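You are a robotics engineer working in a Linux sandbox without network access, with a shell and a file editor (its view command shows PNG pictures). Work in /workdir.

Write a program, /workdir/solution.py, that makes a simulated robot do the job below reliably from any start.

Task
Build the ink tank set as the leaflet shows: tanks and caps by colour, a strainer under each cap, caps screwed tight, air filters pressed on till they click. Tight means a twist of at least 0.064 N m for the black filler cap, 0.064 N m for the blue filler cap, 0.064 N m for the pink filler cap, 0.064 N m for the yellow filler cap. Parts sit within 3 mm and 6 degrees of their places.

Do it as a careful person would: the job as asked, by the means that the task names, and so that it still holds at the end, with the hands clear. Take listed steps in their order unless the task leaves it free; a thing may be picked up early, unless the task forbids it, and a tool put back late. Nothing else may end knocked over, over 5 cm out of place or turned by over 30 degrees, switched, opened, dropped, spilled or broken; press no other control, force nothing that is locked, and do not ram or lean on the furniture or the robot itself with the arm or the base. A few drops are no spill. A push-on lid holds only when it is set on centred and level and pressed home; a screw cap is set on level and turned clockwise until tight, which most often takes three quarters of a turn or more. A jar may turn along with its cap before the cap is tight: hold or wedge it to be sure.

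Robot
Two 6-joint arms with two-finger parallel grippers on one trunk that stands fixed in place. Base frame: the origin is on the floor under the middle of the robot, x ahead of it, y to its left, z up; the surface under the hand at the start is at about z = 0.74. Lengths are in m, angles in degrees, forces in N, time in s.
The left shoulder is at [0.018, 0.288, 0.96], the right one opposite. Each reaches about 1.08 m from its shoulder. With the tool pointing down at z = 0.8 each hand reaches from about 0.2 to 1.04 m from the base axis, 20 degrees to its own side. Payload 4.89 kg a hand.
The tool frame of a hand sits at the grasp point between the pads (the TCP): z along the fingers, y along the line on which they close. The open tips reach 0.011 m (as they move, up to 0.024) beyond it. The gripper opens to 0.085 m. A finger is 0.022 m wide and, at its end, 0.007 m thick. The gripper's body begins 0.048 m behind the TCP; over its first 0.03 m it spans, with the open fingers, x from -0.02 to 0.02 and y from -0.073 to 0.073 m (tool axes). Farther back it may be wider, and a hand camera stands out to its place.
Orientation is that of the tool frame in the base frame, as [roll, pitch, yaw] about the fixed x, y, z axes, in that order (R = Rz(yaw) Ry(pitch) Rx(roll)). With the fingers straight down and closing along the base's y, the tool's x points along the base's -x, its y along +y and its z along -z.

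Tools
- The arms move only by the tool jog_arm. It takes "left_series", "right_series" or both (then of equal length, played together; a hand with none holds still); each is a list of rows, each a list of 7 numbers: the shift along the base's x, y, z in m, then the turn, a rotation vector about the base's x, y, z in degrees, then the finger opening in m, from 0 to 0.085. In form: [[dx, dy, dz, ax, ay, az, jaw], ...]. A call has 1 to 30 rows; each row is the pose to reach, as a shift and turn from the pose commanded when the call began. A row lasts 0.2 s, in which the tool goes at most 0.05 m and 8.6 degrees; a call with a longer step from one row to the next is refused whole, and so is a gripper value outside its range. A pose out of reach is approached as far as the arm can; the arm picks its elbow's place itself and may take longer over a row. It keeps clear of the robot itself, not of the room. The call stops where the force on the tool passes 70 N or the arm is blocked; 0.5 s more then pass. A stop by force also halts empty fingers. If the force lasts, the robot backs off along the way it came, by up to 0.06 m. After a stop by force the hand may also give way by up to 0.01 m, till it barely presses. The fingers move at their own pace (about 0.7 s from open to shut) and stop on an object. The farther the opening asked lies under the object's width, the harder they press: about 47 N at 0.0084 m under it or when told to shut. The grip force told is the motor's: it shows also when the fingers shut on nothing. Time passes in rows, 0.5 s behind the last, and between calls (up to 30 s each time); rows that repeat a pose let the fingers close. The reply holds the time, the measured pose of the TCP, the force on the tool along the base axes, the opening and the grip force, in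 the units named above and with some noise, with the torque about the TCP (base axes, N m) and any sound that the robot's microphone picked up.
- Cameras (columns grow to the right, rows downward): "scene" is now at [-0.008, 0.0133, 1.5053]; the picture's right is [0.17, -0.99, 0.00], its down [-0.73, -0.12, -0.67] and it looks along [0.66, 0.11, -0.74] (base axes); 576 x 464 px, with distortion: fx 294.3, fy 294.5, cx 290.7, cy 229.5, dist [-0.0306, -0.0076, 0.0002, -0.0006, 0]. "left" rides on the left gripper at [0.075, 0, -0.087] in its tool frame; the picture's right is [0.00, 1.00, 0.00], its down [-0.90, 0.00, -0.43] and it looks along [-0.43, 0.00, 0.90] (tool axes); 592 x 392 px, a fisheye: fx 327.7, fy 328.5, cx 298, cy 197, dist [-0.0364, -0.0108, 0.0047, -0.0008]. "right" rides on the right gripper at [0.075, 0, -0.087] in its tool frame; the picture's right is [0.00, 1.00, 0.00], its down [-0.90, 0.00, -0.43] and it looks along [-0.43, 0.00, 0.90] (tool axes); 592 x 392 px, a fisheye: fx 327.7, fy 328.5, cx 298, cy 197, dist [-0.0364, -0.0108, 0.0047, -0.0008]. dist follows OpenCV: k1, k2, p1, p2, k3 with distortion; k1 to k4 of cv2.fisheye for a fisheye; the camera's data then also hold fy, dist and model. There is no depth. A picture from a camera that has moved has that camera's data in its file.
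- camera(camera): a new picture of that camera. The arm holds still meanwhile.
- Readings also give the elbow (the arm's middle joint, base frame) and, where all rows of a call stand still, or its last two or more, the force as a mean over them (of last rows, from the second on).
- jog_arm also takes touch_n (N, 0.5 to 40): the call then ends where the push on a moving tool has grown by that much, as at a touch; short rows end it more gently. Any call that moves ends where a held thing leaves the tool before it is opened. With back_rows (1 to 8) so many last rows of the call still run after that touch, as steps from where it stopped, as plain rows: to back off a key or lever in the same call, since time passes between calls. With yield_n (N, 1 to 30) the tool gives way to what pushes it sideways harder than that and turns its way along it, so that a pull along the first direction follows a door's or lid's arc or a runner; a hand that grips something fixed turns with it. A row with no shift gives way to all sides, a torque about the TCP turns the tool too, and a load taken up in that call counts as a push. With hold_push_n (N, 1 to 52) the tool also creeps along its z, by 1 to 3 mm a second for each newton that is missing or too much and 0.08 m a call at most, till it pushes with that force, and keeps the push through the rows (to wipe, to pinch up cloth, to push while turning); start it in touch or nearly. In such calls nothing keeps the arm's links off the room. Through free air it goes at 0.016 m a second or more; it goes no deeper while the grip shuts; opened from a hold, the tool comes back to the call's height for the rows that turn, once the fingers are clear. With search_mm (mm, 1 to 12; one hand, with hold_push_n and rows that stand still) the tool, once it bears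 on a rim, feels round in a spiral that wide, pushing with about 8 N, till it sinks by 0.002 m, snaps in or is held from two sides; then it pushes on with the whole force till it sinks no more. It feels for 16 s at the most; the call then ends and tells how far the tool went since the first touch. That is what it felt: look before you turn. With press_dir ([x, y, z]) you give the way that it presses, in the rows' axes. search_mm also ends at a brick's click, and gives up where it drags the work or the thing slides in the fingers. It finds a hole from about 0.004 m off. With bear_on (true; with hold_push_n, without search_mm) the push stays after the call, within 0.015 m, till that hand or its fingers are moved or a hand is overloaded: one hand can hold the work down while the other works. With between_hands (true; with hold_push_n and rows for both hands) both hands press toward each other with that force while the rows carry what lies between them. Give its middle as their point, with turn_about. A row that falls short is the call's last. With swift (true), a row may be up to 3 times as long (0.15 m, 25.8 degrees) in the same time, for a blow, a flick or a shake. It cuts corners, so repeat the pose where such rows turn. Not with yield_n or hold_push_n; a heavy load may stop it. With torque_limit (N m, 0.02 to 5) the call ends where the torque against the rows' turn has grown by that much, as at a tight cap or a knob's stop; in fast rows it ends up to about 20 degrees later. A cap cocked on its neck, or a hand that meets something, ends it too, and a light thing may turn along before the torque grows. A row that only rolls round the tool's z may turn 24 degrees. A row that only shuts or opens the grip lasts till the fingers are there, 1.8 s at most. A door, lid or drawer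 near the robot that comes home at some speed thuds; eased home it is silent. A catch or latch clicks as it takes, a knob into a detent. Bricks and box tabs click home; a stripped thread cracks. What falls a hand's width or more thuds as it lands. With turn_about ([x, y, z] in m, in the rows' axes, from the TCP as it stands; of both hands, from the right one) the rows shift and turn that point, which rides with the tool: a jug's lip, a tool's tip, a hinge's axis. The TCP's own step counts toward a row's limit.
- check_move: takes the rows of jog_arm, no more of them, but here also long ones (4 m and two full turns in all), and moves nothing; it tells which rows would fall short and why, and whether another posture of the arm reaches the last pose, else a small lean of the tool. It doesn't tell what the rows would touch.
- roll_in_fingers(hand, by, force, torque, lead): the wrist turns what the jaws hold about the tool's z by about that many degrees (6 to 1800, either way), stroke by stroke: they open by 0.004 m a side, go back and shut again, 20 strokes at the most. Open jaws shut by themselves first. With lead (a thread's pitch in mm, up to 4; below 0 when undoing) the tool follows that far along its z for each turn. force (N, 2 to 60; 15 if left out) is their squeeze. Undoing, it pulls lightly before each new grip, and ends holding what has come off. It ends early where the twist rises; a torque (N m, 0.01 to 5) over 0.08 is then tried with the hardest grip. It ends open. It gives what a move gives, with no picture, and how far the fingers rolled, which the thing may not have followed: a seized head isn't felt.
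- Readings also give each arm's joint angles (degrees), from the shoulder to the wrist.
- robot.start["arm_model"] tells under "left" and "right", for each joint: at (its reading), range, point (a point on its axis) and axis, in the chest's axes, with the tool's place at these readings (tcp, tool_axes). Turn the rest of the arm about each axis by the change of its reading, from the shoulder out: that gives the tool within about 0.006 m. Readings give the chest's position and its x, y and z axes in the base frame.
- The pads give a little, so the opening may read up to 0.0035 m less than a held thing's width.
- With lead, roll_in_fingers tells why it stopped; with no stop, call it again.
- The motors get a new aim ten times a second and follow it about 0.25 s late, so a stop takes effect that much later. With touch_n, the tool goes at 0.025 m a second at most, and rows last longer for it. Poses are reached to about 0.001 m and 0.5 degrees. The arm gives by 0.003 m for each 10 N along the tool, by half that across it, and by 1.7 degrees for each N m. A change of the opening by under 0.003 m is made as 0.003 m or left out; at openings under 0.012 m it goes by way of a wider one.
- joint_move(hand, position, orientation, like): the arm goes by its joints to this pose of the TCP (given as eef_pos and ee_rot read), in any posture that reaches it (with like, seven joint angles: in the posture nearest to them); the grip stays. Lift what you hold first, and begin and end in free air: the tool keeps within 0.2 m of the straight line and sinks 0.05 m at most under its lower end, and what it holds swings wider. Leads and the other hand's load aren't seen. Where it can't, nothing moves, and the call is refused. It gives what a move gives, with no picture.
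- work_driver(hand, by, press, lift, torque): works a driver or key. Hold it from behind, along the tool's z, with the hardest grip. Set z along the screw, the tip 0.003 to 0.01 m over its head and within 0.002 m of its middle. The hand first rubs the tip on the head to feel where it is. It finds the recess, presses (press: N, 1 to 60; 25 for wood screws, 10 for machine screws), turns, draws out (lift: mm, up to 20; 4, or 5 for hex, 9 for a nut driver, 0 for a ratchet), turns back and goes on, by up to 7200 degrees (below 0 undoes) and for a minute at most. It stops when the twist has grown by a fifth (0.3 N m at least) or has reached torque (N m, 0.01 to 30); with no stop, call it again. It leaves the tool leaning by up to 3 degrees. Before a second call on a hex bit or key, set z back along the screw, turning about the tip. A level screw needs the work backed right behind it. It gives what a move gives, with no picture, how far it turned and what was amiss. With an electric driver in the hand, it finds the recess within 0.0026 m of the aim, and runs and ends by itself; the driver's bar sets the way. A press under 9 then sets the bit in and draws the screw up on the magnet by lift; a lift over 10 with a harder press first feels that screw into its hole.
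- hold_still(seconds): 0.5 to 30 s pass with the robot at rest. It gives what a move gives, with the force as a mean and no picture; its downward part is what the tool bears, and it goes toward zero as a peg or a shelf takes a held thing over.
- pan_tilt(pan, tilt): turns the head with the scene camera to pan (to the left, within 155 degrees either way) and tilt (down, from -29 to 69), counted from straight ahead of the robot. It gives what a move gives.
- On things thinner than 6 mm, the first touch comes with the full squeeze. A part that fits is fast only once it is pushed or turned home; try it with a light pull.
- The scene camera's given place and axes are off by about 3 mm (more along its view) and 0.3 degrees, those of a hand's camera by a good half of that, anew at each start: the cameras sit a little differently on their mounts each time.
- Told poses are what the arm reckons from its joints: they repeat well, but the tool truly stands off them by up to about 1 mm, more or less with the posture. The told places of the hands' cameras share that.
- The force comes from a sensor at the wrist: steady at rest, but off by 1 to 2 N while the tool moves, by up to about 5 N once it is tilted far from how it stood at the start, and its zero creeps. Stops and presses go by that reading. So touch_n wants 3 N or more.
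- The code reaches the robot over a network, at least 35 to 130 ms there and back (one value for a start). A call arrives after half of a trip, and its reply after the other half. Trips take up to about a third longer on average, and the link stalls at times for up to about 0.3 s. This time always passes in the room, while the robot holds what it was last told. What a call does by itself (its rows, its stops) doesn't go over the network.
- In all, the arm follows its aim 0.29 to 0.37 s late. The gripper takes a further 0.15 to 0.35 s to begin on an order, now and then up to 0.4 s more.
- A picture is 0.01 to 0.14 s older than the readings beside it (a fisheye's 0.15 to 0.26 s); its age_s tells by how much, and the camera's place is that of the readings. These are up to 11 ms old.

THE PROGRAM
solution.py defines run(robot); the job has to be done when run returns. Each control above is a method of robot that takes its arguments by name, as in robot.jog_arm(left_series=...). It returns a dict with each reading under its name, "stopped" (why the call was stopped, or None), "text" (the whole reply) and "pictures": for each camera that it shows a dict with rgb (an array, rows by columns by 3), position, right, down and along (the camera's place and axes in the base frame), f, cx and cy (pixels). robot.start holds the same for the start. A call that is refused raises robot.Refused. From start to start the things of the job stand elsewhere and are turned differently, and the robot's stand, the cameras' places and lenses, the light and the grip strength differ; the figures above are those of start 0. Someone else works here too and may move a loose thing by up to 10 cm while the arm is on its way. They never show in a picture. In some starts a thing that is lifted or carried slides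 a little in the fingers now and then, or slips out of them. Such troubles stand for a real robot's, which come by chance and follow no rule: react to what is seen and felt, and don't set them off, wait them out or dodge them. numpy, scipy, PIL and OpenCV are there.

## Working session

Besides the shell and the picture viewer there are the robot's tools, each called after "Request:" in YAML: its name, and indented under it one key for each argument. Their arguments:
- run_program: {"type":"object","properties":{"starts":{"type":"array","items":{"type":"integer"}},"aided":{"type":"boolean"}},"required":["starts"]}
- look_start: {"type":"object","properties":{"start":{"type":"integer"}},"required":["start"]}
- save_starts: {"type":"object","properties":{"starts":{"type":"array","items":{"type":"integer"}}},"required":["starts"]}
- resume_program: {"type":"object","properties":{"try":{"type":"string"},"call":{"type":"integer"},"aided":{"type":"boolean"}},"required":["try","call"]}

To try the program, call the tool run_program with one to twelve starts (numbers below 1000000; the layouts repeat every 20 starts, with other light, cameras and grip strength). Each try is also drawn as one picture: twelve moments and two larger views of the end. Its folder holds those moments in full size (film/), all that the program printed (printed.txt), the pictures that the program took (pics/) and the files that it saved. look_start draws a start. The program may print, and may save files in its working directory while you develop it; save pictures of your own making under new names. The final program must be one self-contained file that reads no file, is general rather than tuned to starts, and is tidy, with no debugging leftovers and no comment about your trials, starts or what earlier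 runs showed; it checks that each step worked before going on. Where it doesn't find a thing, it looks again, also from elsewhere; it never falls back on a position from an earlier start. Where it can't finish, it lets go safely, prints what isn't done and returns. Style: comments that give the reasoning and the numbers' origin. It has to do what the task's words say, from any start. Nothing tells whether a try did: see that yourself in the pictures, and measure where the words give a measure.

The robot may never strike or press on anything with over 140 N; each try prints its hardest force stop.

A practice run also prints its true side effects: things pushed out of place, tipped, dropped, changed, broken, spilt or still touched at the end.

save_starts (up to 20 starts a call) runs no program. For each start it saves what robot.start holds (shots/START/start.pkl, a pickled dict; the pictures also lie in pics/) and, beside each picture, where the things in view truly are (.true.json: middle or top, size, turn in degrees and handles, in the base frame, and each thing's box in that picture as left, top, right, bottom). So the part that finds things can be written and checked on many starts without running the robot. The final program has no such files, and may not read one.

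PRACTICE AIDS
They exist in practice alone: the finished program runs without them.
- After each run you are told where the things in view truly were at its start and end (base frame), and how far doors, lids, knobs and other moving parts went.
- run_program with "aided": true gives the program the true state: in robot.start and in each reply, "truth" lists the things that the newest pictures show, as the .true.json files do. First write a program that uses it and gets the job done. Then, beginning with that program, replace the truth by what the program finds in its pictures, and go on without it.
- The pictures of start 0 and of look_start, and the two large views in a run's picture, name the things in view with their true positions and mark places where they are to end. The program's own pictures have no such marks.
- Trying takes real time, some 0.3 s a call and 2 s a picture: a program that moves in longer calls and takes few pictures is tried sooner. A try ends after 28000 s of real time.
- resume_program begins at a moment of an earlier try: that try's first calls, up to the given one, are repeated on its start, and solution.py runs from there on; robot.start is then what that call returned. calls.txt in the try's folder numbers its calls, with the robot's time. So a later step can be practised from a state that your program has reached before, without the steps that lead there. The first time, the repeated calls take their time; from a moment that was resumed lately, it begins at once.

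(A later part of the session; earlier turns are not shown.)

```bash
cd /workdir && sed -n 186,335p runs/021_start73/printed.txt | cut -c1-230
```

```text
  #112 r671 t242 l travel<view_set<insert n1  -> (722.9 183.6 889.7) y-115.9 l0.4 F[ 0.2 -0.4 -1.1] Tz-0.010 w54.7/49.0 g28 
  #113 l cam look<look<view_set r672
    fit fit_in_fingers<look<view_set 0.68/313 [-0.09  0.07 -4.96  0.06  0.14  0.02] (723.4 183.5 867.1) y64.2 l0.4
    fit fit_in_fingers<look<view_set 0.68/304 [-0.14  0.04  1.03  0.05  0.24  0.03] (723.4 183.5 867.1) y64.2 l0.5
    fit fit_in_fingers<look<view_set 0.49/326 [-0.01  0.08  4.52  0.   -1.72 -0.04] (723.4 183.7 864.6) y64.1 l1.5
    fit fit_in_fingers<look<view_set 0.67/306 [ 5.87  0.04 -4.96  0.04  0.29  0.04] (723.4 183.5 867.1) y64.2 l0.5
    fit fit_in_fingers<look<view_set 0.68/302 [-6.07  0.08 -4.93  0.06  0.2   0.01] (723.4 183.6 867.2) y64.2 l0.5
    fit fit_in_fingers<look<view_set 0.68/306 [  0.93   0.04  -4.79   0.01 -14.59  -0.01] (723.4 183.5 867.1) y64.2 l0.7
    fit fit_in_fingers<look<view_set 0.67/307 [ -0.65   0.02   0.96   0.02 -14.6    0.  ] (723.4 183.5 867.1) y64.2 l0.6
    fit fit_in_fingers<look<view_set 0.48/326 [ -1.39   0.09   4.28   0.02 -16.48  -0.07] (723.4 183.7 864.5) y64.1 l1.3
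    fit fit_in_fingers<look<view_set 0.68/308 [  6.7    0.02  -3.21   0.01 -14.56   0.01] (723.4 183.5 867.1) y64.2 l0.7
    fit fit_in_fingers<look<view_set 0.49/326 [ -4.02   0.12  -8.7    0.01 -16.66  -0.08] (723.4 183.7 864.7) y64.1 l1.5
    fit fit_in_fingers<look<view_set 0.26/343 [-1.38  0.47 -4.16  0.15  9.46  1.1 ] (722.8 183.4 867.7) y65.2 l5.3
    fit fit_in_fingers<look<view_set 0.27/346 [-0.14  0.44  1.15  0.12  9.08  1.05] (722.8 183.2 867.2) y65.2 l5.7
    fit fit_in_fingers<look<view_set 0.50/327 [ 1.41  0.08  4.36 -0.01 13.1   0.01] (723.4 183.7 864.7) y64.1 l1.7
    fit fit_in_fingers<look<view_set 0.20/361 [ 1.71  0.42 -7.2   0.14  7.64  0.7 ] (721.9 181.3 865.6) y64.8 l7.2
    fit fit_in_fingers<look<view_set 0.51/328 [-7.31  0.11 -5.5   0.02 12.9   0.01] (723.4 183.8 864.9) y64.1 l1.9
    SLIDE cover plate (0.1 0.6 17.8) [ -0.2   0.6 179.9] -> (-0.1 0.6 22.8) [ -0.5   0.4 179.9]
    fit confirm<sight<view_set 0.85/522 [ 0.63  0.45 -0.02  0.1  -0.07 -0.19] (660.0 215.4 740.0) y63.9 l0.1
  #114 r675 t244 l travel<insert n3  -> (659.4 215.8 878.0) y-116.3 l0.4 F[ 0.2 -0.1 -0.7] Tz-0.010 w54.7/49.0 g28 
  #115 r676 t246 l travel<insert n4 {'touch_n': 6} -> (659.9 215.6 866.5) y-116.3 l0.4 F[ 0.  -0.4 -0.1] Tz0.010 w54.7/49.0 g28 
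  #116 r681 t250 l insert n24 {'touch_n': 4} -> (659.0 215.6 845.9) y-116.4 l0.2 F[ 0.1 -0.5  0.1] Tz0.000 w54.7/49.0 g29 ['stopped in row 21 (left hand']
  #117 r682 t252 l set_jaw<let_go<insert n3  -> (659.2 215.5 846.2) y-116.4 l0.6 F[-0.3 -0.6  0.3] Tz0.000 w67.3/66.7 g0 
  #118 r683 t253 l rise<insert n2  -> (659.3 215.4 886.3) y-116.4 l0.6 F[ 0.3 -0.5 -0.4] Tz-0.020 w67.3/66.7 g0 
>> feel ['left', '', ''] cpu 84
  #119 r685 t256 l travel<feel<press_plate n13  -> (633.5 169.9 893.7) y-26.2 l0.2 F[-0.2  0.3  0.1] Tz0.000 w0.0/0.0 g39 
  #120 r687 t259 l travel<feel<press_plate n9 {'touch_n': 6} -> (633.6 170.0 857.0) y-25.8 l0.2 F[-0.5 -0.5  0.4] Tz0.010 w0.0/0.0 g39 
  #121 r689 t261 l feel<press_plate n15 {'touch_n': 4} -> (633.5 170.0 851.7) y-25.8 l0.2 F[-0.2 -0.3  0.9] Tz0.010 w0.0/0.0 g39 ['stopped in row 8 (left hand)']
  #122 r692 t263 l feel<press_plate n5 {'hold_push_n': 12} -> (633.8 169.9 851.5) y-25.8 l0.2 F[-2.3  0.6 11.7] Tz-0.010 w0.0/0.0 g39 
  #123 r693 t264 l rise<feel<press_plate n2  -> (633.3 169.9 890.4) y-25.8 l0.2 F[-0.1 -0.5  0.1] Tz-0.010 w0.0/0.0 g39 
    height 4.5
Again, since the cover plate doesn't go down
>> free_hands [] cpu 84
>> inspect ['left', 'cover plate'] cpu 84
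  #124 r694 t266 l travel<view_set<inspect n5  -> (678.3 207.1 892.0) y-26.3 l0.2 F[-0.2 -0.5  0.3] Tz-0.010 w0.0/0.0 g39 
  #125 l cam look<look<view_set r695
    fit confirm<sight<view_set 0.67/894 [-0.33 -0.31 -0.03 -0.26  0.26  0.18] (660.1 214.9 740.0) y64.1 l0.4
    fit confirm<sight<view_set 0.67/894 [-0.33 -0.31 -0.03 -0.26  0.26  0.18] (660.1 214.9 740.0) y64.1 l0.4
    fit inspect 0.51/418 [-0.21  0.94  3.1  -0.06  1.88 -0.5 ] (659.1 215.2 821.1) y63.6 l1.9
>> feel ['left', '', ''] cpu 84
  #126 r697 t268 l travel<feel<press_plate n3  -> (633.6 169.8 893.6) y-25.8 l0.1 F[ 0.1  0.1 -0.1] Tz0.010 w0.0/0.0 g39 
  #127 r699 t270 l travel<feel<press_plate n9 {'touch_n': 6} -> (633.9 169.5 857.1) y-25.8 l0.2 F[-0.3 -0.4  0.4] Tz0.010 w0.0/0.0 g38 
  #128 r701 t272 l feel<press_plate n15 {'touch_n': 4} -> (634.0 169.4 851.6) y-25.8 l0.2 F[0.  0.  0.6] Tz0.010 w0.0/0.0 g38 ['stopped in row 8 (left hand)']
  #129 r704 t274 l feel<press_plate n5 {'hold_push_n': 12} -> (634.4 169.4 851.4) y-25.9 l0.2 F[-2.   0.7 11.5] Tz-0.040 w0.0/0.0 g39 
  #130 r705 t275 l rise<feel<press_plate n2  -> (633.7 169.7 890.1) y-25.8 l0.2 F[ 0.  -0.2 -0.4] Tz-0.020 w0.0/0.0 g39 
    height 4.4
Again, since the cover plate doesn't go down
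>> free_hands [] cpu 84
>> inspect ['left', 'cover plate'] cpu 84
  #131 r706 t277 l travel<view_set<inspect n5  -> (678.3 206.3 892.7) y-25.8 l0.1 F[-0.3 -0.2 -0.2] Tz0.000 w0.0/0.0 g38 
  #132 l cam look<look<view_set r707
    fit confirm<sight<view_set 0.63/897 [ 0.13  0.08 -0.08 -0.18  0.23  0.09] (660.1 215.1 739.9) y64.2 l0.3
    fit confirm<sight<view_set 0.62/897 [ 0.13  0.08 -0.08 -0.18  0.23  0.09] (660.1 215.1 739.9) y64.2 l0.3
    fit inspect 0.54/419 [-0.09  0.72  3.12  0.08  2.04 -0.61] (659.4 215.3 821.1) y63.6 l2.0
>> feel ['left', '', ''] cpu 85
  #133 r709 t279 l travel<feel<press_plate n3  -> (633.9 170.0 893.7) y-25.8 l0.3 F[0.5 0.2 0.3] Tz0.010 w0.0/0.0 g39 
  #134 r711 t281 l travel<feel<press_plate n9 {'touch_n': 6} -> (633.8 169.7 857.3) y-25.8 l0.2 F[-0.2 -0.1  0.5] Tz0.000 w0.0/0.0 g38 
  #135 r713 t284 l feel<press_plate n15 {'touch_n': 4} -> (633.7 169.7 851.7) y-25.8 l0.1 F[ 0.2 -0.2  0.6] Tz0.020 w0.0/0.0 g39 ['stopped in row 8 (left hand)']
  #136 r716 t285 l feel<press_plate n5 {'hold_push_n': 12} -> (633.9 169.7 851.5) y-25.9 l0.1 F[-2.3  1.1 11.5] Tz-0.030 w0.0/0.0 g39 
  #137 r717 t286 l rise<feel<press_plate n2  -> (633.5 169.7 890.4) y-25.8 l0.2 F[ 0.2 -0.1 -0.8] Tz0.000 w0.0/0.0 g38 
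    height 4.5
Again, since the cover plate doesn't go down
>> free_hands [] cpu 85
>> inspect ['left', 'cover plate'] cpu 85
  #138 r719 t288 l travel<view_set<inspect n5  -> (678.2 207.2 891.7) y-25.8 l0.1 F[ 0.3 -0.8 -0.3] Tz0.000 w0.0/0.0 g38 
  #139 l cam look<look<view_set r719
    fit confirm<sight<view_set 0.60/896 [-0.13  0.04 -0.13 -0.1   0.2   0.02] (660.0 215.0 739.9) y64.2 l0.2
    fit confirm<sight<view_set 0.60/896 [-0.13  0.04 -0.14 -0.1   0.2   0.02] (660.0 215.0 739.9) y64.2 l0.2
    fit inspect 0.51/418 [-0.09  0.54  3.04  0.08  1.99 -0.63] (659.5 215.1 821.0) y63.6 l2.0
>> feel ['left', '', ''] cpu 85
  #140 r721 t290 l travel<feel<press_plate n3  -> (633.3 170.3 894.0) y-25.9 l0.1 F[ 0.1 -0.3 -0.1] Tz0.000 w0.0/0.0 g38 
  #141 r723 t292 l travel<feel<press_plate n9 {'touch_n': 6} -> (633.6 170.3 856.9) y-25.8 l0.1 F[0.5 0.  0.5] Tz0.000 w0.0/0.0 g38 
  #142 r725 t295 l feel<press_plate n15 {'touch_n': 4} -> (633.5 170.3 851.6) y-25.9 l0.1 F[-0.1 -0.5  0.8] Tz0.000 w0.0/0.0 g38 ['stopped in row 8 (left hand)']
  #143 r728 t296 l feel<press_plate n5 {'hold_push_n': 12} -> (633.6 170.3 851.4) y-25.9 l0.1 F[-2.7  0.4 11.9] Tz-0.030 w0.0/0.0 g39 
  #144 r729 t298 l rise<feel<press_plate n2  -> (633.7 170.0 890.2) y-25.8 l0.1 F[ 0.3  0.1 -0.3] Tz-0.020 w0.0/0.0 g38 
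    height 4.4
Again, since the cover plate doesn't go down
>> free_hands [] cpu 85
>> inspect ['left', 'cover plate'] cpu 85
  #145 r730 t299 l travel<view_set<inspect n5  -> (677.7 206.3 892.5) y-25.9 l0.1 F[ 0.  -0.7  0. ] Tz0.010 w0.0/0.0 g38 
  #146 l cam look<look<view_set r731
    fit confirm<sight<view_set 0.60/897 [-0.01 -0.   -0.12 -0.1   0.21 -0.09] (660.0 215.0 739.9) y64.1 l0.2
    fit confirm<sight<view_set 0.60/897 [-0.   -0.   -0.12 -0.1   0.21 -0.1 ] (660.0 215.0 739.9) y64.1 l0.2
    fit inspect 0.55/420 [-0.1   0.55  3.09 -0.04  1.95 -0.63] (659.4 215.1 821.1) y63.5 l2.0
>> feel ['left', '', ''] cpu 86
  #147 r733 t301 l travel<feel<press_plate n3  -> (633.9 169.3 893.4) y-25.9 l0.1 F[ 0.3  0.  -0.2] Tz0.010 w0.0/0.0 g39 
  #148 r735 t304 l travel<feel<press_plate n9 {'touch_n': 6} -> (634.2 169.6 856.9) y-25.8 l0.1 F[ 0.5 -0.3  0.3] Tz0.000 w0.0/0.0 g39 
  #149 r737 t306 l feel<press_plate n15 {'touch_n': 4} -> (634.0 169.5 851.8) y-25.8 l0.1 F[0.4 0.  1.1] Tz0.020 w0.0/0.0 g39 ['stopped in row 8 (left hand)']
  #150 r739 t308 l feel<press_plate n5 {'hold_push_n': 12} -> (634.1 169.5 851.6) y-25.9 l0.1 F[-2.   1.1 12. ] Tz-0.010 w0.0/0.0 g39 
  #151 r741 t309 l rise<feel<press_plate n2  -> (634.0 170.2 890.0) y-25.8 l0.1 F[-0.3  0.  -0.5] Tz-0.010 w0.0/0.0 g38 
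    height 4.6
Again, since the cover plate doesn't go down
>> free_hands [] cpu 86
  #152 r742 t310 l set_jaw<let_go<free_hands n3  -> (634.2 169.8 890.2) y-25.8 l0.1 F[-0.1 -0.2 -0.5] Tz0.010 w11.9/12.0 g0 
  #153 r742 t311 l rise<free_hands n1  -> (634.0 170.1 892.4) y-25.8 l0.1 F[ 0.6 -0.1 -0.6] Tz0.000 w11.9/12.0 g0 
>> inspect ['left', 'cover plate'] cpu 86
  #154 r743 t313 l travel<view_set<inspect n5  -> (678.2 205.8 891.9) y-25.9 l0.1 F[ 0.2 -0.8  0.3] Tz0.000 w11.9/12.0 g0 
  #155 l cam look<look<view_set r744
    fit confirm<sight<view_set 0.62/897 [-0.03 -0.17 -0.19 -0.13  0.23 -0.05] (660.1 214.9 739.8) y64.1 l0.3
    fit confirm<sight<view_set 0.62/897 [-0.03 -0.17 -0.19 -0.13  0.23 -0.05] (660.1 214.9 739.8) y64.1 l0.3
    fit inspect 0.55/419 [-0.09  0.57  2.95  0.02  1.93 -0.56] (659.6 215.1 821.0) y63.5 l1.9
>> feel ['left', '', ''] cpu 87
  #156 r746 t315 l travel<feel<press_plate n3  -> (633.6 169.6 893.9) y-25.9 l0.1 F[ 0.8 -0.5  0.2] Tz0.000 w0.0/0.0 g39 
  #157 r747 t318 l travel<feel<press_plate n9 {'touch_n': 6} -> (634.0 169.4 856.8) y-25.9 l0.1 F[ 0.2 -0.4  0.7] Tz0.000 w0.0/0.0 g39 
  #158 r750 t320 l feel<press_plate n15 {'touch_n': 4} -> (633.5 170.3 851.7) y-25.9 l0.1 F[-0.2 -0.5  1.4] Tz0.010 w0.0/0.0 g38 ['stopped in row 8 (left hand)']
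  #159 r752 t321 l feel<press_plate n5 {'hold_push_n': 12} -> (633.6 170.3 851.5) y-25.9 l0.1 F[-3.1  0.6 14.4] Tz-0.010 w0.0/0.0 g39 
  #160 r756 t322 l rise<feel<press_plate n2  -> (633.5 170.3 891.1) y-25.8 l0.1 F[ 0.4 -0.4 -0.6] Tz-0.010 w0.0/0.0 g39 
    height 4.5
Again, since the cover plate doesn't go down
>> free_hands [] cpu 87
>> inspect ['left', 'cover plate'] cpu 87
  #161 r757 t324 l travel<view_set<inspect n5  -> (678.3 206.0 890.6) y-25.9 l0.3 F[-0.3 -0.2  0.6] Tz0.010 w0.0/0.0 g39 
  #162 l cam look<look<view_set r758
    fit confirm<sight<view_set 0.59/896 [ 0.   -0.18 -0.14 -0.18  0.14  0.04] (660.3 214.8 739.9) y64.1 l0.2
    fit confirm<sight<view_set 0.59/896 [ 0.   -0.18 -0.14 -0.17  0.14  0.04] (660.3 214.8 739.9) y64.1 l0.2
    fit inspect 0.50/418 [-0.23  0.59  3.16  0.08  1.93 -0.62] (659.6 214.9 821.2) y63.5 l1.9
>> feel ['left', '', ''] cpu 87
  #163 r760 t326 l travel<feel<press_plate n3  -> (634.2 169.9 893.8) y-25.9 l0.4 F[0.2 0.3 0.4] Tz-0.010 w0.0/0.0 g39 
  #164 r762 t329 l travel<feel<press_plate n9 {'touch_n': 6} -> (634.3 170.1 857.3) y-25.9 l0.3 F[-0.3 -0.3  0.6] Tz-0.010 w0.0/0.0 g38 
  #165 r764 t331 l feel<press_plate n15 {'touch_n': 4} -> (634.4 170.1 851.8) y-25.9 l0.3 F[ 0.  -0.3  1.1] Tz0.000 w0.0/0.0 g39 ['stopped in row 9 (left hand)']
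  #166 r767 t333 l feel<press_plate n5 {'hold_push_n': 12} -> (634.5 170.2 851.6) y-25.9 l0.3 F[-2.   0.6 12.1] Tz-0.010 w0.0/0.0 g39 
  #167 r768 t334 l rise<feel<press_plate n2  -> (633.7 169.7 890.5) y-25.9 l0.2 F[ 0.2 -0.2 -0.3] Tz-0.010 w0.0/0.0 g38 
    height 4.6
Again, since the cover plate doesn't go down
>> free_hands [] cpu 87
>> inspect ['left', 'cover plate'] cpu 87
  #168 r769 t336 l travel<view_set<inspect n5  -> (678.8 205.8 892.4) y-25.9 l0.2 F[ 0.  -0.5  0.1] Tz0.000 w0.0/0.0 g38 
  #169 l cam look<look<view_set r771
    fit confirm<sight<view_set 0.59/893 [ 0.26  0.23 -0.14 -0.16  0.12  0.03] (660.2 215.1 739.9) y64.2 l0.2
    fit confirm<sight<view_set 0.59/893 [ 0.26  0.23 -0.14 -0.16  0.12  0.03] (660.2 215.1 739.9) y64.2 l0.2
    fit inspect 0.56/420 [-0.08  0.65  3.18  0.01  2.05 -0.72] (659.6 215.4 821.2) y63.4 l2.1
>> feel ['left', '', ''] cpu 88
  #170 r773 t338 l travel<feel<press_plate n3  -> (633.9 169.8 893.3) y-25.9 l0.2 F[ 0.6  0.3 -0.2] Tz-0.010 w0.0/0.0 g38 
  #171 r775 t340 l travel<feel<press_plate n9 {'touch_n': 6} -> (633.9 169.8 856.9) y-25.9 l0.3 F[-0.2 -0.1  0.4] Tz-0.010 w0.0/0.0 g39 
  #172 r780 t343 l feel<press_plate n15 {'touch_n': 4} -> (633.9 170.1 846.5) y-25.9 l0.3 F[ 0.  -0.1  0.6] Tz0.030 w0.0/0.0 g37 ['stopped in row 12 (left hand']
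  #173 r787 t345 l feel<press_plate n5 {'hold_push_n': 12} -> (633.9 170.0 846.4) y-25.9 l0.2 F[-2.3  0.8 11.7] Tz0.020 w0.0/0.0 g39 
  #174 r789 t346 l rise<feel<press_plate n2  -> (633.6 170.0 890.2) y-25.9 l0.3 F[ 0.3 -0.2  0.3] Tz-0.020 w0.0/0.0 g39 
    height -0.6
>> feel ['left', '', ''] cpu 88
  #175 r790 t348 l travel<feel<press_plate n4  -> (679.2 264.3 893.4) y-25.9 l0.1 F[ 0.2 -0.7 -0.1] Tz-0.010 w0.0/0.0 g38 
  #176 r792 t350 l travel<feel<press_plate n9 {'touch_n': 6} -> (679.6 264.1 857.2) y-25.9 l0.1 F[ 0.5 -0.3  0.2] Tz0.020 w0.0/0.0 g39 
  #177 r797 t353 l feel<press_plate n15 {'touch_n': 4} -> (679.5 263.8 846.5) y-25.9 l0.1 F[-0.1 -0.4  0.8] Tz0.000 w0.0/0.0 g38 ['stopped in row 13 (left hand']
  #178 r805 t355 l feel<press_plate n5 {'hold_push_n': 12} -> (679.7 263.8 846.4) y-25.9 l0.0 F[-3.1  0.4 11.3] Tz0.030 w0.0/0.0 g38 
  #179 r808 t356 l rise<feel<press_plate n2  -> (679.3 263.5 889.7) y-25.9 l0.0 F[ 0.  -0.2 -0.3] Tz-0.020 w0.0/0.0 g38 
    height -0.6
>> inspect ['left', 'cover plate'] cpu 88
  #180 r809 t358 l travel<view_set<inspect n5  -> (677.9 206.5 892.4) y-25.9 l0.1 F[0.  0.1 0.3] Tz-0.010 w0.0/0.0 g39 
  #181 l cam look<look<view_set r810
    fit confirm<sight<view_set 0.72/899 [-0.37 -0.18 -0.08 -0.13  0.24  0.01] (660.2 214.7 739.9) y64.2 l0.3
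    fit inspect 0.44/395 [ 0.27 -0.27 -0.24  0.01  0.29 -0.28] (660.5 214.9 817.8) y63.9 l0.3
```

```bash
cd /workdir && sed -n 160,200p runs/021_start75/printed.txt | cut -c1-230; echo ....; sed -n 243,265p runs/021_start75/printed.txt | cut -c1-230; grep -h -A0 "height" runs/0{15,18,19,21}_*/printed.txt | awk '{print $2}' | sort -n | uniq -c | tail -30
```

```text
    fit confirm<sight<view_set 0.89/1181 [-0.29 -0.73  0.42 -0.28  0.05  0.26] (724.6 183.7 740.4) y-169.0 l0.3
    fit inspect 1.00/270 [ 0.49  0.51 -0.39 -0.18 -0.22 -0.09] (647.6 168.2 747.6) y-169.1 l0.3
>> install ['cover plate', ''] cpu 82
>> pick ['cover plate', ''] cpu 82
  #95 r626 t214 l travel<pick<fetch n26  -> (854.0 451.4 885.6) y100.1 l0.2 F[0.  0.1 0.1] Tz-0.020 w68.0/67.0 g0 
  #96 l cam look<pick<fetch r627
    fit confirm<sight<pick 0.97/528 [-3.75 -0.8   0.11  0.04  0.17 -0.09] (852.8 455.0 752.1) y-79.9 l0.2
  #97 r627 t216 l travel<pick<fetch n4  -> (852.5 455.0 886.9) y100.0 l0.5 F[0.  0.2 0.4] Tz-0.020 w68.0/67.0 g0 
  #98 r630 t221 l travel<pick<fetch n21 {'touch_n': 6} -> (852.7 454.7 787.6) y100.0 l0.4 F[0.  0.1 0.6] Tz-0.010 w68.0/67.0 g0 
  #99 l cam look<pick<fetch r631
    fit confirm<sight<pick 0.97/439 [-0.03 -0.45  0.14  0.03 -0.02 -0.02] (852.3 454.9 752.2) y-79.9 l0.2
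  #100 r632 t222 l pick<fetch n1  -> (852.8 454.7 787.8) y100.0 l0.4 F[-0.1  0.   0.8] Tz-0.010 w68.0/67.0 g0 
  #101 r633 t224 l pick<fetch n5 {'touch_n': 5} -> (852.5 454.7 769.8) y100.0 l0.4 F[0.  0.6 0.7] Tz-0.020 w68.0/67.0 g0 
  #102 r635 t226 l set_jaw<pick<fetch n3  -> (852.7 454.7 770.1) y100.0 l0.2 F[0.1 0.4 1.2] Tz0.010 w54.7/49.0 g25 
  #103 l cam look<pick<fetch r636
    fit fit_in_fingers<pick<fetch 0.87/294 [-0.04 -0.35  0.57 -0.04  0.11 -0.05] (852.3 454.9 752.8) y-80.0 l0.3
  #104 r637 t227 l pick<fetch n2  -> (852.6 454.6 789.7) y100.0 l0.3 F[ 0.2 -0.1 -0.6] Tz-0.040 w54.7/49.0 g25 
    held (-0.8 0.3 17.9) [ -0.4  -0.4 180. ] ref (-0.4 0.3 17.3) [ -0.6  -0.3 180. ]
>> insert ['left', 'cover plate', '', ''] cpu 82
  #105 r641 t231 l travel<view_set<insert n17  -> (710.9 252.0 889.7) y11.3 l0.2 F[-0.1  0.2 -0.3] Tz-0.030 w54.7/49.0 g26 
  #106 l cam look<look<view_set r642
    fit confirm<sight<view_set 0.90/512 [ 0.39  0.99  0.22 -0.09 -0.01 -0.11] (724.4 182.6 740.2) y-169.1 l0.1
  #107 r644 t233 l travel<insert n3  -> (723.7 182.9 873.8) y10.8 l0.2 F[-0.2  0.2 -0.6] Tz-0.010 w54.7/49.0 g25 
  #108 r647 t236 l travel<insert n4 {'touch_n': 6} -> (723.8 181.6 862.2) y10.8 l0.2 F[0.  0.5 0.1] Tz0.000 w54.7/49.0 g25 
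  #109 r653 t241 l insert n24 {'touch_n': 4} -> (724.4 181.8 839.9) y10.8 l0.1 F[-0.1  0.7  0. ] Tz-0.020 w54.7/49.0 g25 ['stopped in row 23 (left hand']
  #110 r654 t243 l set_jaw<let_go<insert n3  -> (724.2 181.8 839.6) y10.8 l0.1 F[-0.6  0.3  0.5] Tz-0.010 w67.2/66.7 g0 
  #111 r655 t244 l rise<insert n2  -> (723.8 182.8 885.8) y10.8 l0.1 F[-0.1  0.2 -0.5] Tz-0.020 w67.2/66.7 g0 
>> feel ['left', '', ''] cpu 83
  #112 r657 t247 l travel<feel<press_plate n13  -> (776.3 188.7 893.8) y-79.0 l0.2 F[-0.8  0.   0.1] Tz-0.030 w0.0/0.0 g35 
  #113 r659 t249 l travel<feel<press_plate n9 {'touch_n': 6} -> (775.9 188.5 857.2) y-78.9 l0.2 F[-0.1  0.1  0.2] Tz0.000 w0.0/0.0 g34 
  #114 r662 t252 l feel<press_plate n15 {'touch_n': 4} -> (776.2 188.3 852.1) y-78.9 l0.2 F[-0.5  0.4  1.3] Tz-0.030 w0.0/0.0 g35 ['stopped in row 8 (left hand)']
  #115 r664 t253 l feel<press_plate n5 {'hold_push_n': 12} -> (776.4 188.2 851.9) y-79.0 l0.3 F[-2.5  1.  12.2] Tz-0.040 w0.0/0.0 g34 
  #116 r665 t254 l rise<feel<press_plate n2  -> (776.5 188.3 890.0) y-78.9 l0.1 F[-0.1  0.3 -0.2] Tz-0.020 w0.0/0.0 g35 
    height 4.9
Again, since the cover plate doesn't go down
>> free_hands [] cpu 83
  #117 r666 t256 l set_jaw<let_go<free_hands n3  -> (776.5 188.3 889.9) y-78.9 l0.1 F[-0.2  0.3 -0.5] Tz-0.020 w12.0/12.0 g0 
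  #118 r667 t257 l rise<free_hands n1  -> (776.2 188.2 891.9) y-78.9 l0.1 F[ 0.   0.2 -0.2] Tz-0.020 w12.0/12.0 g0 
>> inspect ['left', 'cover plate'] cpu 83
  #119 r668 t258 l travel<view_set<inspect n5  -> (728.2 163.0 892.5) y-78.9 l0.1 F[0.  0.8 0.2] Tz-0.020 w12.0/12.0 g0 
  #120 l cam look<look<view_set r669
....
Again, since the cover plate doesn't go down
>> free_hands [] cpu 85
  #142 r706 t294 l set_jaw<let_go<free_hands n3  -> (775.7 189.5 890.3) y-79.0 l0.2 F[-0.3  0.4 -0.2] Tz-0.040 w12.0/12.0 g0 
  #143 r706 t295 l rise<free_hands n1  -> (775.6 189.5 892.4) y-79.0 l0.2 F[-0.2  0.3 -0.1] Tz-0.030 w12.0/12.0 g0 
>> inspect ['left', 'cover plate'] cpu 85
  #144 r707 t296 l travel<view_set<inspect n5  -> (727.8 163.7 892.0) y-79.0 l0.2 F[0.  0.2 0.3] Tz-0.030 w12.0/12.0 g0 
  #145 l cam look<look<view_set r708
    fit confirm<sight<view_set 0.72/1191 [ 0.15 -0.02  0.35 -0.35 -0.23  0.06] (724.2 183.3 740.4) y-169.0 l0.4
    fit inspect 0.56/427 [-0.04  0.2   0.48 -0.11 -0.14  0.43] (724.3 183.1 818.5) y-168.6 l0.2
>> feel ['left', '', ''] cpu 85
  #146 r710 t298 l travel<feel<press_plate n3  -> (776.0 189.6 893.3) y-79.0 l0.3 F[-1.1  0.5  0.3] Tz-0.020 w0.0/0.0 g34 
  #147 r712 t301 l travel<feel<press_plate n9 {'touch_n': 6} -> (776.1 189.2 856.9) y-79.0 l0.3 F[-0.7  0.1  0.9] Tz0.010 w0.0/0.0 g35 
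  #148 r715 t303 l feel<press_plate n15 {'touch_n': 4} -> (776.1 189.2 846.6) y-79.0 l0.3 F[-0.4  0.5  1.4] Tz-0.010 w0.0/0.0 g33 ['stopped in row 11 (left hand']
  #149 r722 t305 l feel<press_plate n5 {'hold_push_n': 12} -> (776.2 189.1 846.5) y-79.0 l0.2 F[-3.2  1.  12.2] Tz-0.010 w0.0/0.0 g33 
  #150 r724 t306 l rise<feel<press_plate n2  -> (775.5 188.9 889.8) y-79.0 l0.2 F[-0.2  0.  -0.2] Tz-0.020 w0.0/0.0 g35 
    height -0.5
>> feel ['left', '', ''] cpu 85
  #151 r726 t308 l travel<feel<press_plate n4  -> (673.4 169.2 894.8) y-79.0 l0.1 F[-0.4  0.1  0.4] Tz-0.020 w0.0/0.0 g34 
  #152 r728 t310 l travel<feel<press_plate n9 {'touch_n': 6} -> (674.2 169.2 856.5) y-79.0 l0.2 F[-0.3  0.1  0.5] Tz0.000 w0.0/0.0 g34 
  #153 r733 t313 l feel<press_plate n15 {'touch_n': 4} -> (674.2 169.1 846.7) y-79.0 l0.2 F[-0.5  0.4  0.9] Tz-0.010 w0.0/0.0 g33 ['stopped in row 12 (left hand']
  #154 r740 t315 l feel<press_plate n5 {'hold_push_n': 12} -> (674.3 169.2 846.6) y-79.1 l0.0 F[-2.  -1.3 11.3] Tz0.010 w0.0/0.0 g33 
  #155 r742 t316 l rise<feel<press_plate n2  -> (673.4 169.3 890.3) y-79.0 l0.2 F[-0.7  0.6 -0.4] Tz-0.010 w0.0/0.0 g34 
    height -0.4
      5 -1.7
      3 -1.6
      3 -1.5
      8 -1.4
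      5 -1.3
     17 -1.2
     36 -1.1
     27 -1.0
     22 -0.9
     27 -0.8
     20 -0.7
     20 -0.6
     34 -0.5
     40 -0.4
     41 -0.3
     29 -0.2
     17 -0.1
    396 
      9 0.0
      7 0.1
      2 0.2
      2 0.4
      2 0.5
      1 0.6
      1 0.7
      2 0.8
      2 4.4
      4 4.5
      3 4.6
      2 4.9
```

```bash
cd /workdir && sed -n 640,735p runs/021_start74/printed.txt | grep -v "fit fit_in_fingers<look" | cut -c1-230
```

```text
  #425 r1566 t902 l rise<feel<screw n1  -> (663.3 275.7 892.2) y57.8 l0.2 F[-0.6  0.2 -1.5] Tz0.000 w0.0/0.0 g28 
    height -1.0
>> inspect ['left', 'yellow cap'] cpu 108
  #426 r1567 t904 l travel<view_set<inspect n4  -> (673.4 293.1 892.4) y57.8 l0.3 F[-0.5 -0.1 -1.3] Tz0.000 w0.0/0.0 g28 
  #427 l cam look<look<view_set r1568
    fit confirm<sight<view_set 0.72/783 [ 0.33  0.37 -0.01 -0.12 -0.01 -0.18] (723.2 225.2 740.0) y147.8 l0.1
    fit inspect 1.00/86 [-0.1  -0.5  -1.15 -0.18  0.12  0.  ] (663.0 276.3 824.8) y147.8 l0.2
>> install ['air filter', 0] cpu 108
>> pick ['air filter', ''] cpu 109
  #428 r1572 t908 l travel<pick<fetch n11  -> (695.8 56.5 893.3) y-15.1 l0.2 F[-0.6  0.4 -1.1] Tz0.000 w28.8/29.2 g0 
  #429 r1575 t913 l travel<pick<fetch n22 {'touch_n': 6} -> (696.2 56.7 792.9) y-15.1 l0.0 F[-0.4  0.2  0.1] Tz0.040 w28.8/29.2 g0 
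  #430 l cam look<pick<fetch r1577
    fit confirm<sight<pick 0.99/79 [ 2.56  0.87 -0.02 -0.01 -0.03  0.  ] (698.4 57.9 740.0) y-0.0 l0.0
  #431 r1577 t914 l pick<fetch n1  -> (698.2 57.4 792.9) y-15.1 l0.0 F[-0.4  0.6 -0.5] Tz0.030 w28.8/29.2 g0 
  #432 r1579 t916 l pick<fetch n6 {'touch_n': 5} -> (698.4 58.1 771.4) y-15.1 l0.0 F[-0.8 -0.1 -0.4] Tz-0.010 w28.8/29.2 g0 
  #433 r1581 t918 l set_jaw<pick<fetch n3  -> (698.5 58.1 771.5) y-15.1 l0.0 F[-0.8  0.  -0.3] Tz-0.010 w17.6/10.2 g28 
  #434 l cam look<pick<fetch r1582
    fit fit_in_fingers<pick<fetch 0.82/68 [ 0.55  0.45 -0.6   0.02 -0.42  0.  ] (699.1 58.4 739.4) y-15.1 l0.4
  #435 r1583 t920 l pick<fetch n2  -> (698.4 58.0 791.2) y-15.1 l0.0 F[-0.4  0.3 -1. ] Tz-0.010 w17.6/10.2 g28 
    held (-0.0 0.4 31.5) [-0. -0. -0.] ref (-0.5 0.5 32.1) [-0.  -0.4 -0. ]
>> insert ['left', 'air filter', '', 0] cpu 109
  #436 r1588 t924 l travel<view_set<insert n15  -> (781.8 170.6 900.0) y58.1 l0.2 F[-0.3  0.7 -1.3] Tz0.010 w17.6/10.2 g28 
  #437 l cam look<look<view_set r1589
    SLIDE air filter (-0.0 0.4 31.5) [-0. -0. -0.] -> (-1.1 0.5 34.7) [0.  5.5 0. ]
    fit confirm<sight<view_set 0.81/668 [ 0.33 -0.33 -0.16 -0.12  0.02  0.17] (723.1 225.6 739.8) y148.0 l0.1
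    fit insert 0.90/20 [ 0.27  0.34 -0.    0.    0.    0.  ] (788.8 184.1 748.0) y148.0 l0.0
  #438 r1592 t926 l travel<insert n2  -> (777.7 164.7 902.3) y58.1 l5.6 F[-0.3  0.7 -0.9] Tz-0.010 w17.6/10.2 g28 
  #439 r1595 t928 l travel<insert n8 {'touch_n': 6} -> (777.4 164.7 868.9) y58.1 l5.6 F[-0.3  0.5 -0.7] Tz0.010 w17.6/10.2 g29 
  #440 r1600 t931 l insert n13 {'touch_n': 4} -> (777.4 164.7 862.0) y58.1 l5.6 F[-0.3  0.5  0.2] Tz-0.020 w17.6/10.2 g28 ['stopped in row 11 (left hand']
  #441 r1604 t933 l set_jaw<let_go<insert n3  -> (777.3 164.7 862.0) y58.1 l5.6 F[-0.1  0.3 -0.4] Tz-0.020 w29.1/29.6 g0 ['heard: thud']
  #442 r1605 t934 l rise<insert n2  -> (777.2 164.3 893.1) y58.1 l5.6 F[-0.7  0.7 -0.8] Tz-0.030 w29.1/29.6 g0 
>> feel ['left', '', ''] cpu 110
  #443 r1606 t936 l travel<feel<click n2  -> (779.0 168.9 894.7) y58.1 l0.3 F[-0.1  0.  -1.3] Tz0.010 w0.0/0.0 g35 
  #444 r1607 t937 l travel<feel<click n5 {'touch_n': 6} -> (778.7 168.7 878.4) y58.1 l0.3 F[-0.4  0.8  0. ] Tz0.030 w0.0/0.0 g36 
  #445 r1611 t941 l feel<click n15 {'touch_n': 4} -> (778.8 168.5 860.7) y58.1 l0.2 F[-0.1  0.1  0.2] Tz0.020 w0.0/0.0 g36 
Again, since there was nothing to touch
>> free_hands [] cpu 110
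  #446 r1612 t943 l set_jaw<let_go<free_hands n3  -> (779.2 168.4 861.0) y57.7 l0.3 F[-0.3  0.4  0.1] Tz0.020 w12.0/12.0 g0 
  #447 r1612 t944 l rise<free_hands n2  -> (779.1 168.6 892.0) y57.7 l0.3 F[ 0.1  0.2 -1.2] Tz0.020 w12.0/12.0 g0 
>> inspect ['left', 'air filter'] cpu 110
  #448 r1613 t945 l travel<view_set<inspect n4  -> (789.8 185.8 892.8) y57.7 l0.3 F[ 0.1  0.4 -0.7] Tz0.000 w12.0/12.0 g0 
  #449 l cam look<look<view_set r1614
    fit confirm<sight<view_set 0.73/763 [-0.2  -0.14 -0.22 -0.06  0.01 -0.26] (723.3 225.6 739.8) y147.7 l0.1
    fit inspect 0.00/0 [0. 0. 0. 0. 0. 0.] (779.3 168.6 824.0) y147.7 l0.0
Again, since the air filter isn't seen in its place
>> free_hands [] cpu 111
>> pick ['air filter', ''] cpu 111
  #450 r1618 t949 l travel<pick<fetch n12  -> (702.2 1.6 893.5) y-30.1 l0.2 F[ 0.   0.9 -0.6] Tz0.010 w28.8/29.2 g0 
  #451 r1621 t954 l travel<pick<fetch n22 {'touch_n': 6} -> (703.0 1.5 793.0) y-30.0 l0.1 F[-0.1  0.5 -0.1] Tz0.030 w28.8/29.2 g0 
  #452 l cam look<pick<fetch r1622
    fit confirm<sight<pick 1.00/79 [ 2.61  0.21 -0.02 -0.01 -0.01  0.  ] (705.5 1.4 740.0) y-0.0 l0.0
  #453 r1623 t956 l pick<fetch n1  -> (705.7 1.5 793.2) y-30.0 l0.1 F[ 0.   0.3 -0.1] Tz0.020 w28.8/29.2 g0 
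  #454 r1624 t958 l pick<fetch n6 {'touch_n': 5} -> (706.0 1.5 771.9) y-30.0 l0.1 F[ 0.4  1.1 -0.1] Tz0.010 w28.8/29.2 g0 
  #455 r1626 t959 l set_jaw<pick<fetch n3  -> (705.9 1.5 771.9) y-30.0 l0.1 F[0.6 0.9 0.1] Tz0.010 w17.3/10.2 g28 
  #456 l cam look<pick<fetch r1627
    fit fit_in_fingers<pick<fetch 0.91/68 [ 1.12  0.48 -1.08 -0.05 -0.5  -0.  ] (706.9 1.5 738.9) y-30.0 l0.5
  #457 r1628 t961 l pick<fetch n2  -> (705.5 1.4 791.5) y-30.0 l0.1 F[-0.2  0.8 -0.7] Tz0.010 w17.3/10.2 g28 
    held (-0.1 0.5 31.9) [ 0.1 -0.  -0. ] ref (-0.9 0.5 33.0) [ 0.2 -0.5 -0. ]
>> insert ['left', 'air filter', '', 0] cpu 111
  #458 r1633 t965 l travel<view_set<insert n16  -> (781.6 171.1 900.1) y57.6 l0.3 F[-0.1  0.2 -1.1] Tz0.000 w17.3/10.2 g29 
  #459 l cam look<look<view_set r1634
    fit confirm<sight<view_set 0.80/673 [ 0.18 -0.18 -0.16 -0.17 -0.    0.11] (723.2 225.9 739.8) y147.8 l0.2
    fit insert 0.90/20 [ 0.21  0.32 -0.    0.    0.    0.  ] (788.9 184.2 748.0) y147.8 l0.0
  #460 r1637 t966 l travel<insert n2  -> (780.1 168.7 898.4) y57.6 l0.2 F[ 0.1  0.2 -1. ] Tz0.020 w17.3/10.2 g29 
  #461 r1639 t969 l travel<insert n8 {'touch_n': 6} -> (779.5 168.4 866.8) y57.6 l0.2 F[-0.4  0.1 -0.8] Tz0.010 w17.3/10.2 g29 
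  #462 r1646 t972 l insert n13 {'touch_n': 4} -> (779.7 168.3 857.1) y58.1 l0.3 F[-0.2  0.5  0.6] Tz0.010 w17.3/10.2 g29 ['stopped in row 12 (left hand']
  #463 r1649 t974 l set_jaw<let_go<insert n3  -> (779.7 168.3 857.2) y58.1 l0.3 F[-0.5  0.5 -0.2] Tz0.010 w29.1/29.3 g0 
  #464 r1650 t975 l rise<insert n2  -> (779.6 168.1 891.9) y58.1 l0.2 F[ 0.2  0.6 -0.1] Tz0.000 w29.1/29.3 g0 
>> feel ['left', '', ''] cpu 112
  #465 r1652 t977 l travel<feel<click n2  -> (779.2 169.2 893.6) y57.7 l0.1 F[-0.1  0.6 -1. ] Tz0.010 w0.0/0.0 g36 
  #466 r1653 t978 l travel<feel<click n5 {'touch_n': 6} -> (779.2 169.0 877.9) y57.7 l0.1 F[-0.2  0.6 -0.3] Tz0.010 w0.0/0.0 g36 
  #467 r1659 t982 l feel<click n15 {'touch_n': 4} -> (779.3 168.9 868.4) y57.7 l0.1 F[-0.6  0.2  0.4] Tz0.040 w0.0/0.0 g38 ['stopped in row 13 (left hand']
  #468 r1664 t983 l feel<click n5 {'hold_push_n': 18} -> (780.1 168.5 867.5) y57.7 l0.5 F[-1.5  0.1 17.9] Tz0.020 w0.0/0.0 g38 
  #469 r1672 t985 l feel<click n5 {'hold_push_n': 28} -> (779.9 168.1 866.2) y57.7 l0.6 F[-3.7  0.8 27.9] Tz0.040 w0.0/0.0 g38 ['heard: snap']
  #470 r1676 t986 l rise<feel<click n2  -> (778.6 168.8 885.7) y57.7 l0.1 F[ 0.   0.7 -1.3] Tz-0.010 w0.0/0.0 g36 
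  #471 r1677 t987 l rise<feel<click n1  -> (780.9 169.2 892.0) y57.7 l0.1 F[-0.4  0.8 -0.7] Tz0.010 w0.0/0.0 g35 
    height -1.8
>> inspect ['left', 'air filter'] cpu 112
  #472 r1678 t989 l travel<view_set<inspect n4  -> (790.1 185.4 891.8) y57.7 l0.1 F[-0.5  0.8 -0.8] Tz0.010 w0.0/0.0 g36 
  #473 l cam look<look<view_set r1679
    fit confirm<sight<view_set 0.80/773 [-0.19  0.34 -0.21 -0.05  0.06  0.1 ] (723.2 225.5 739.8) y147.9 l0.1
```

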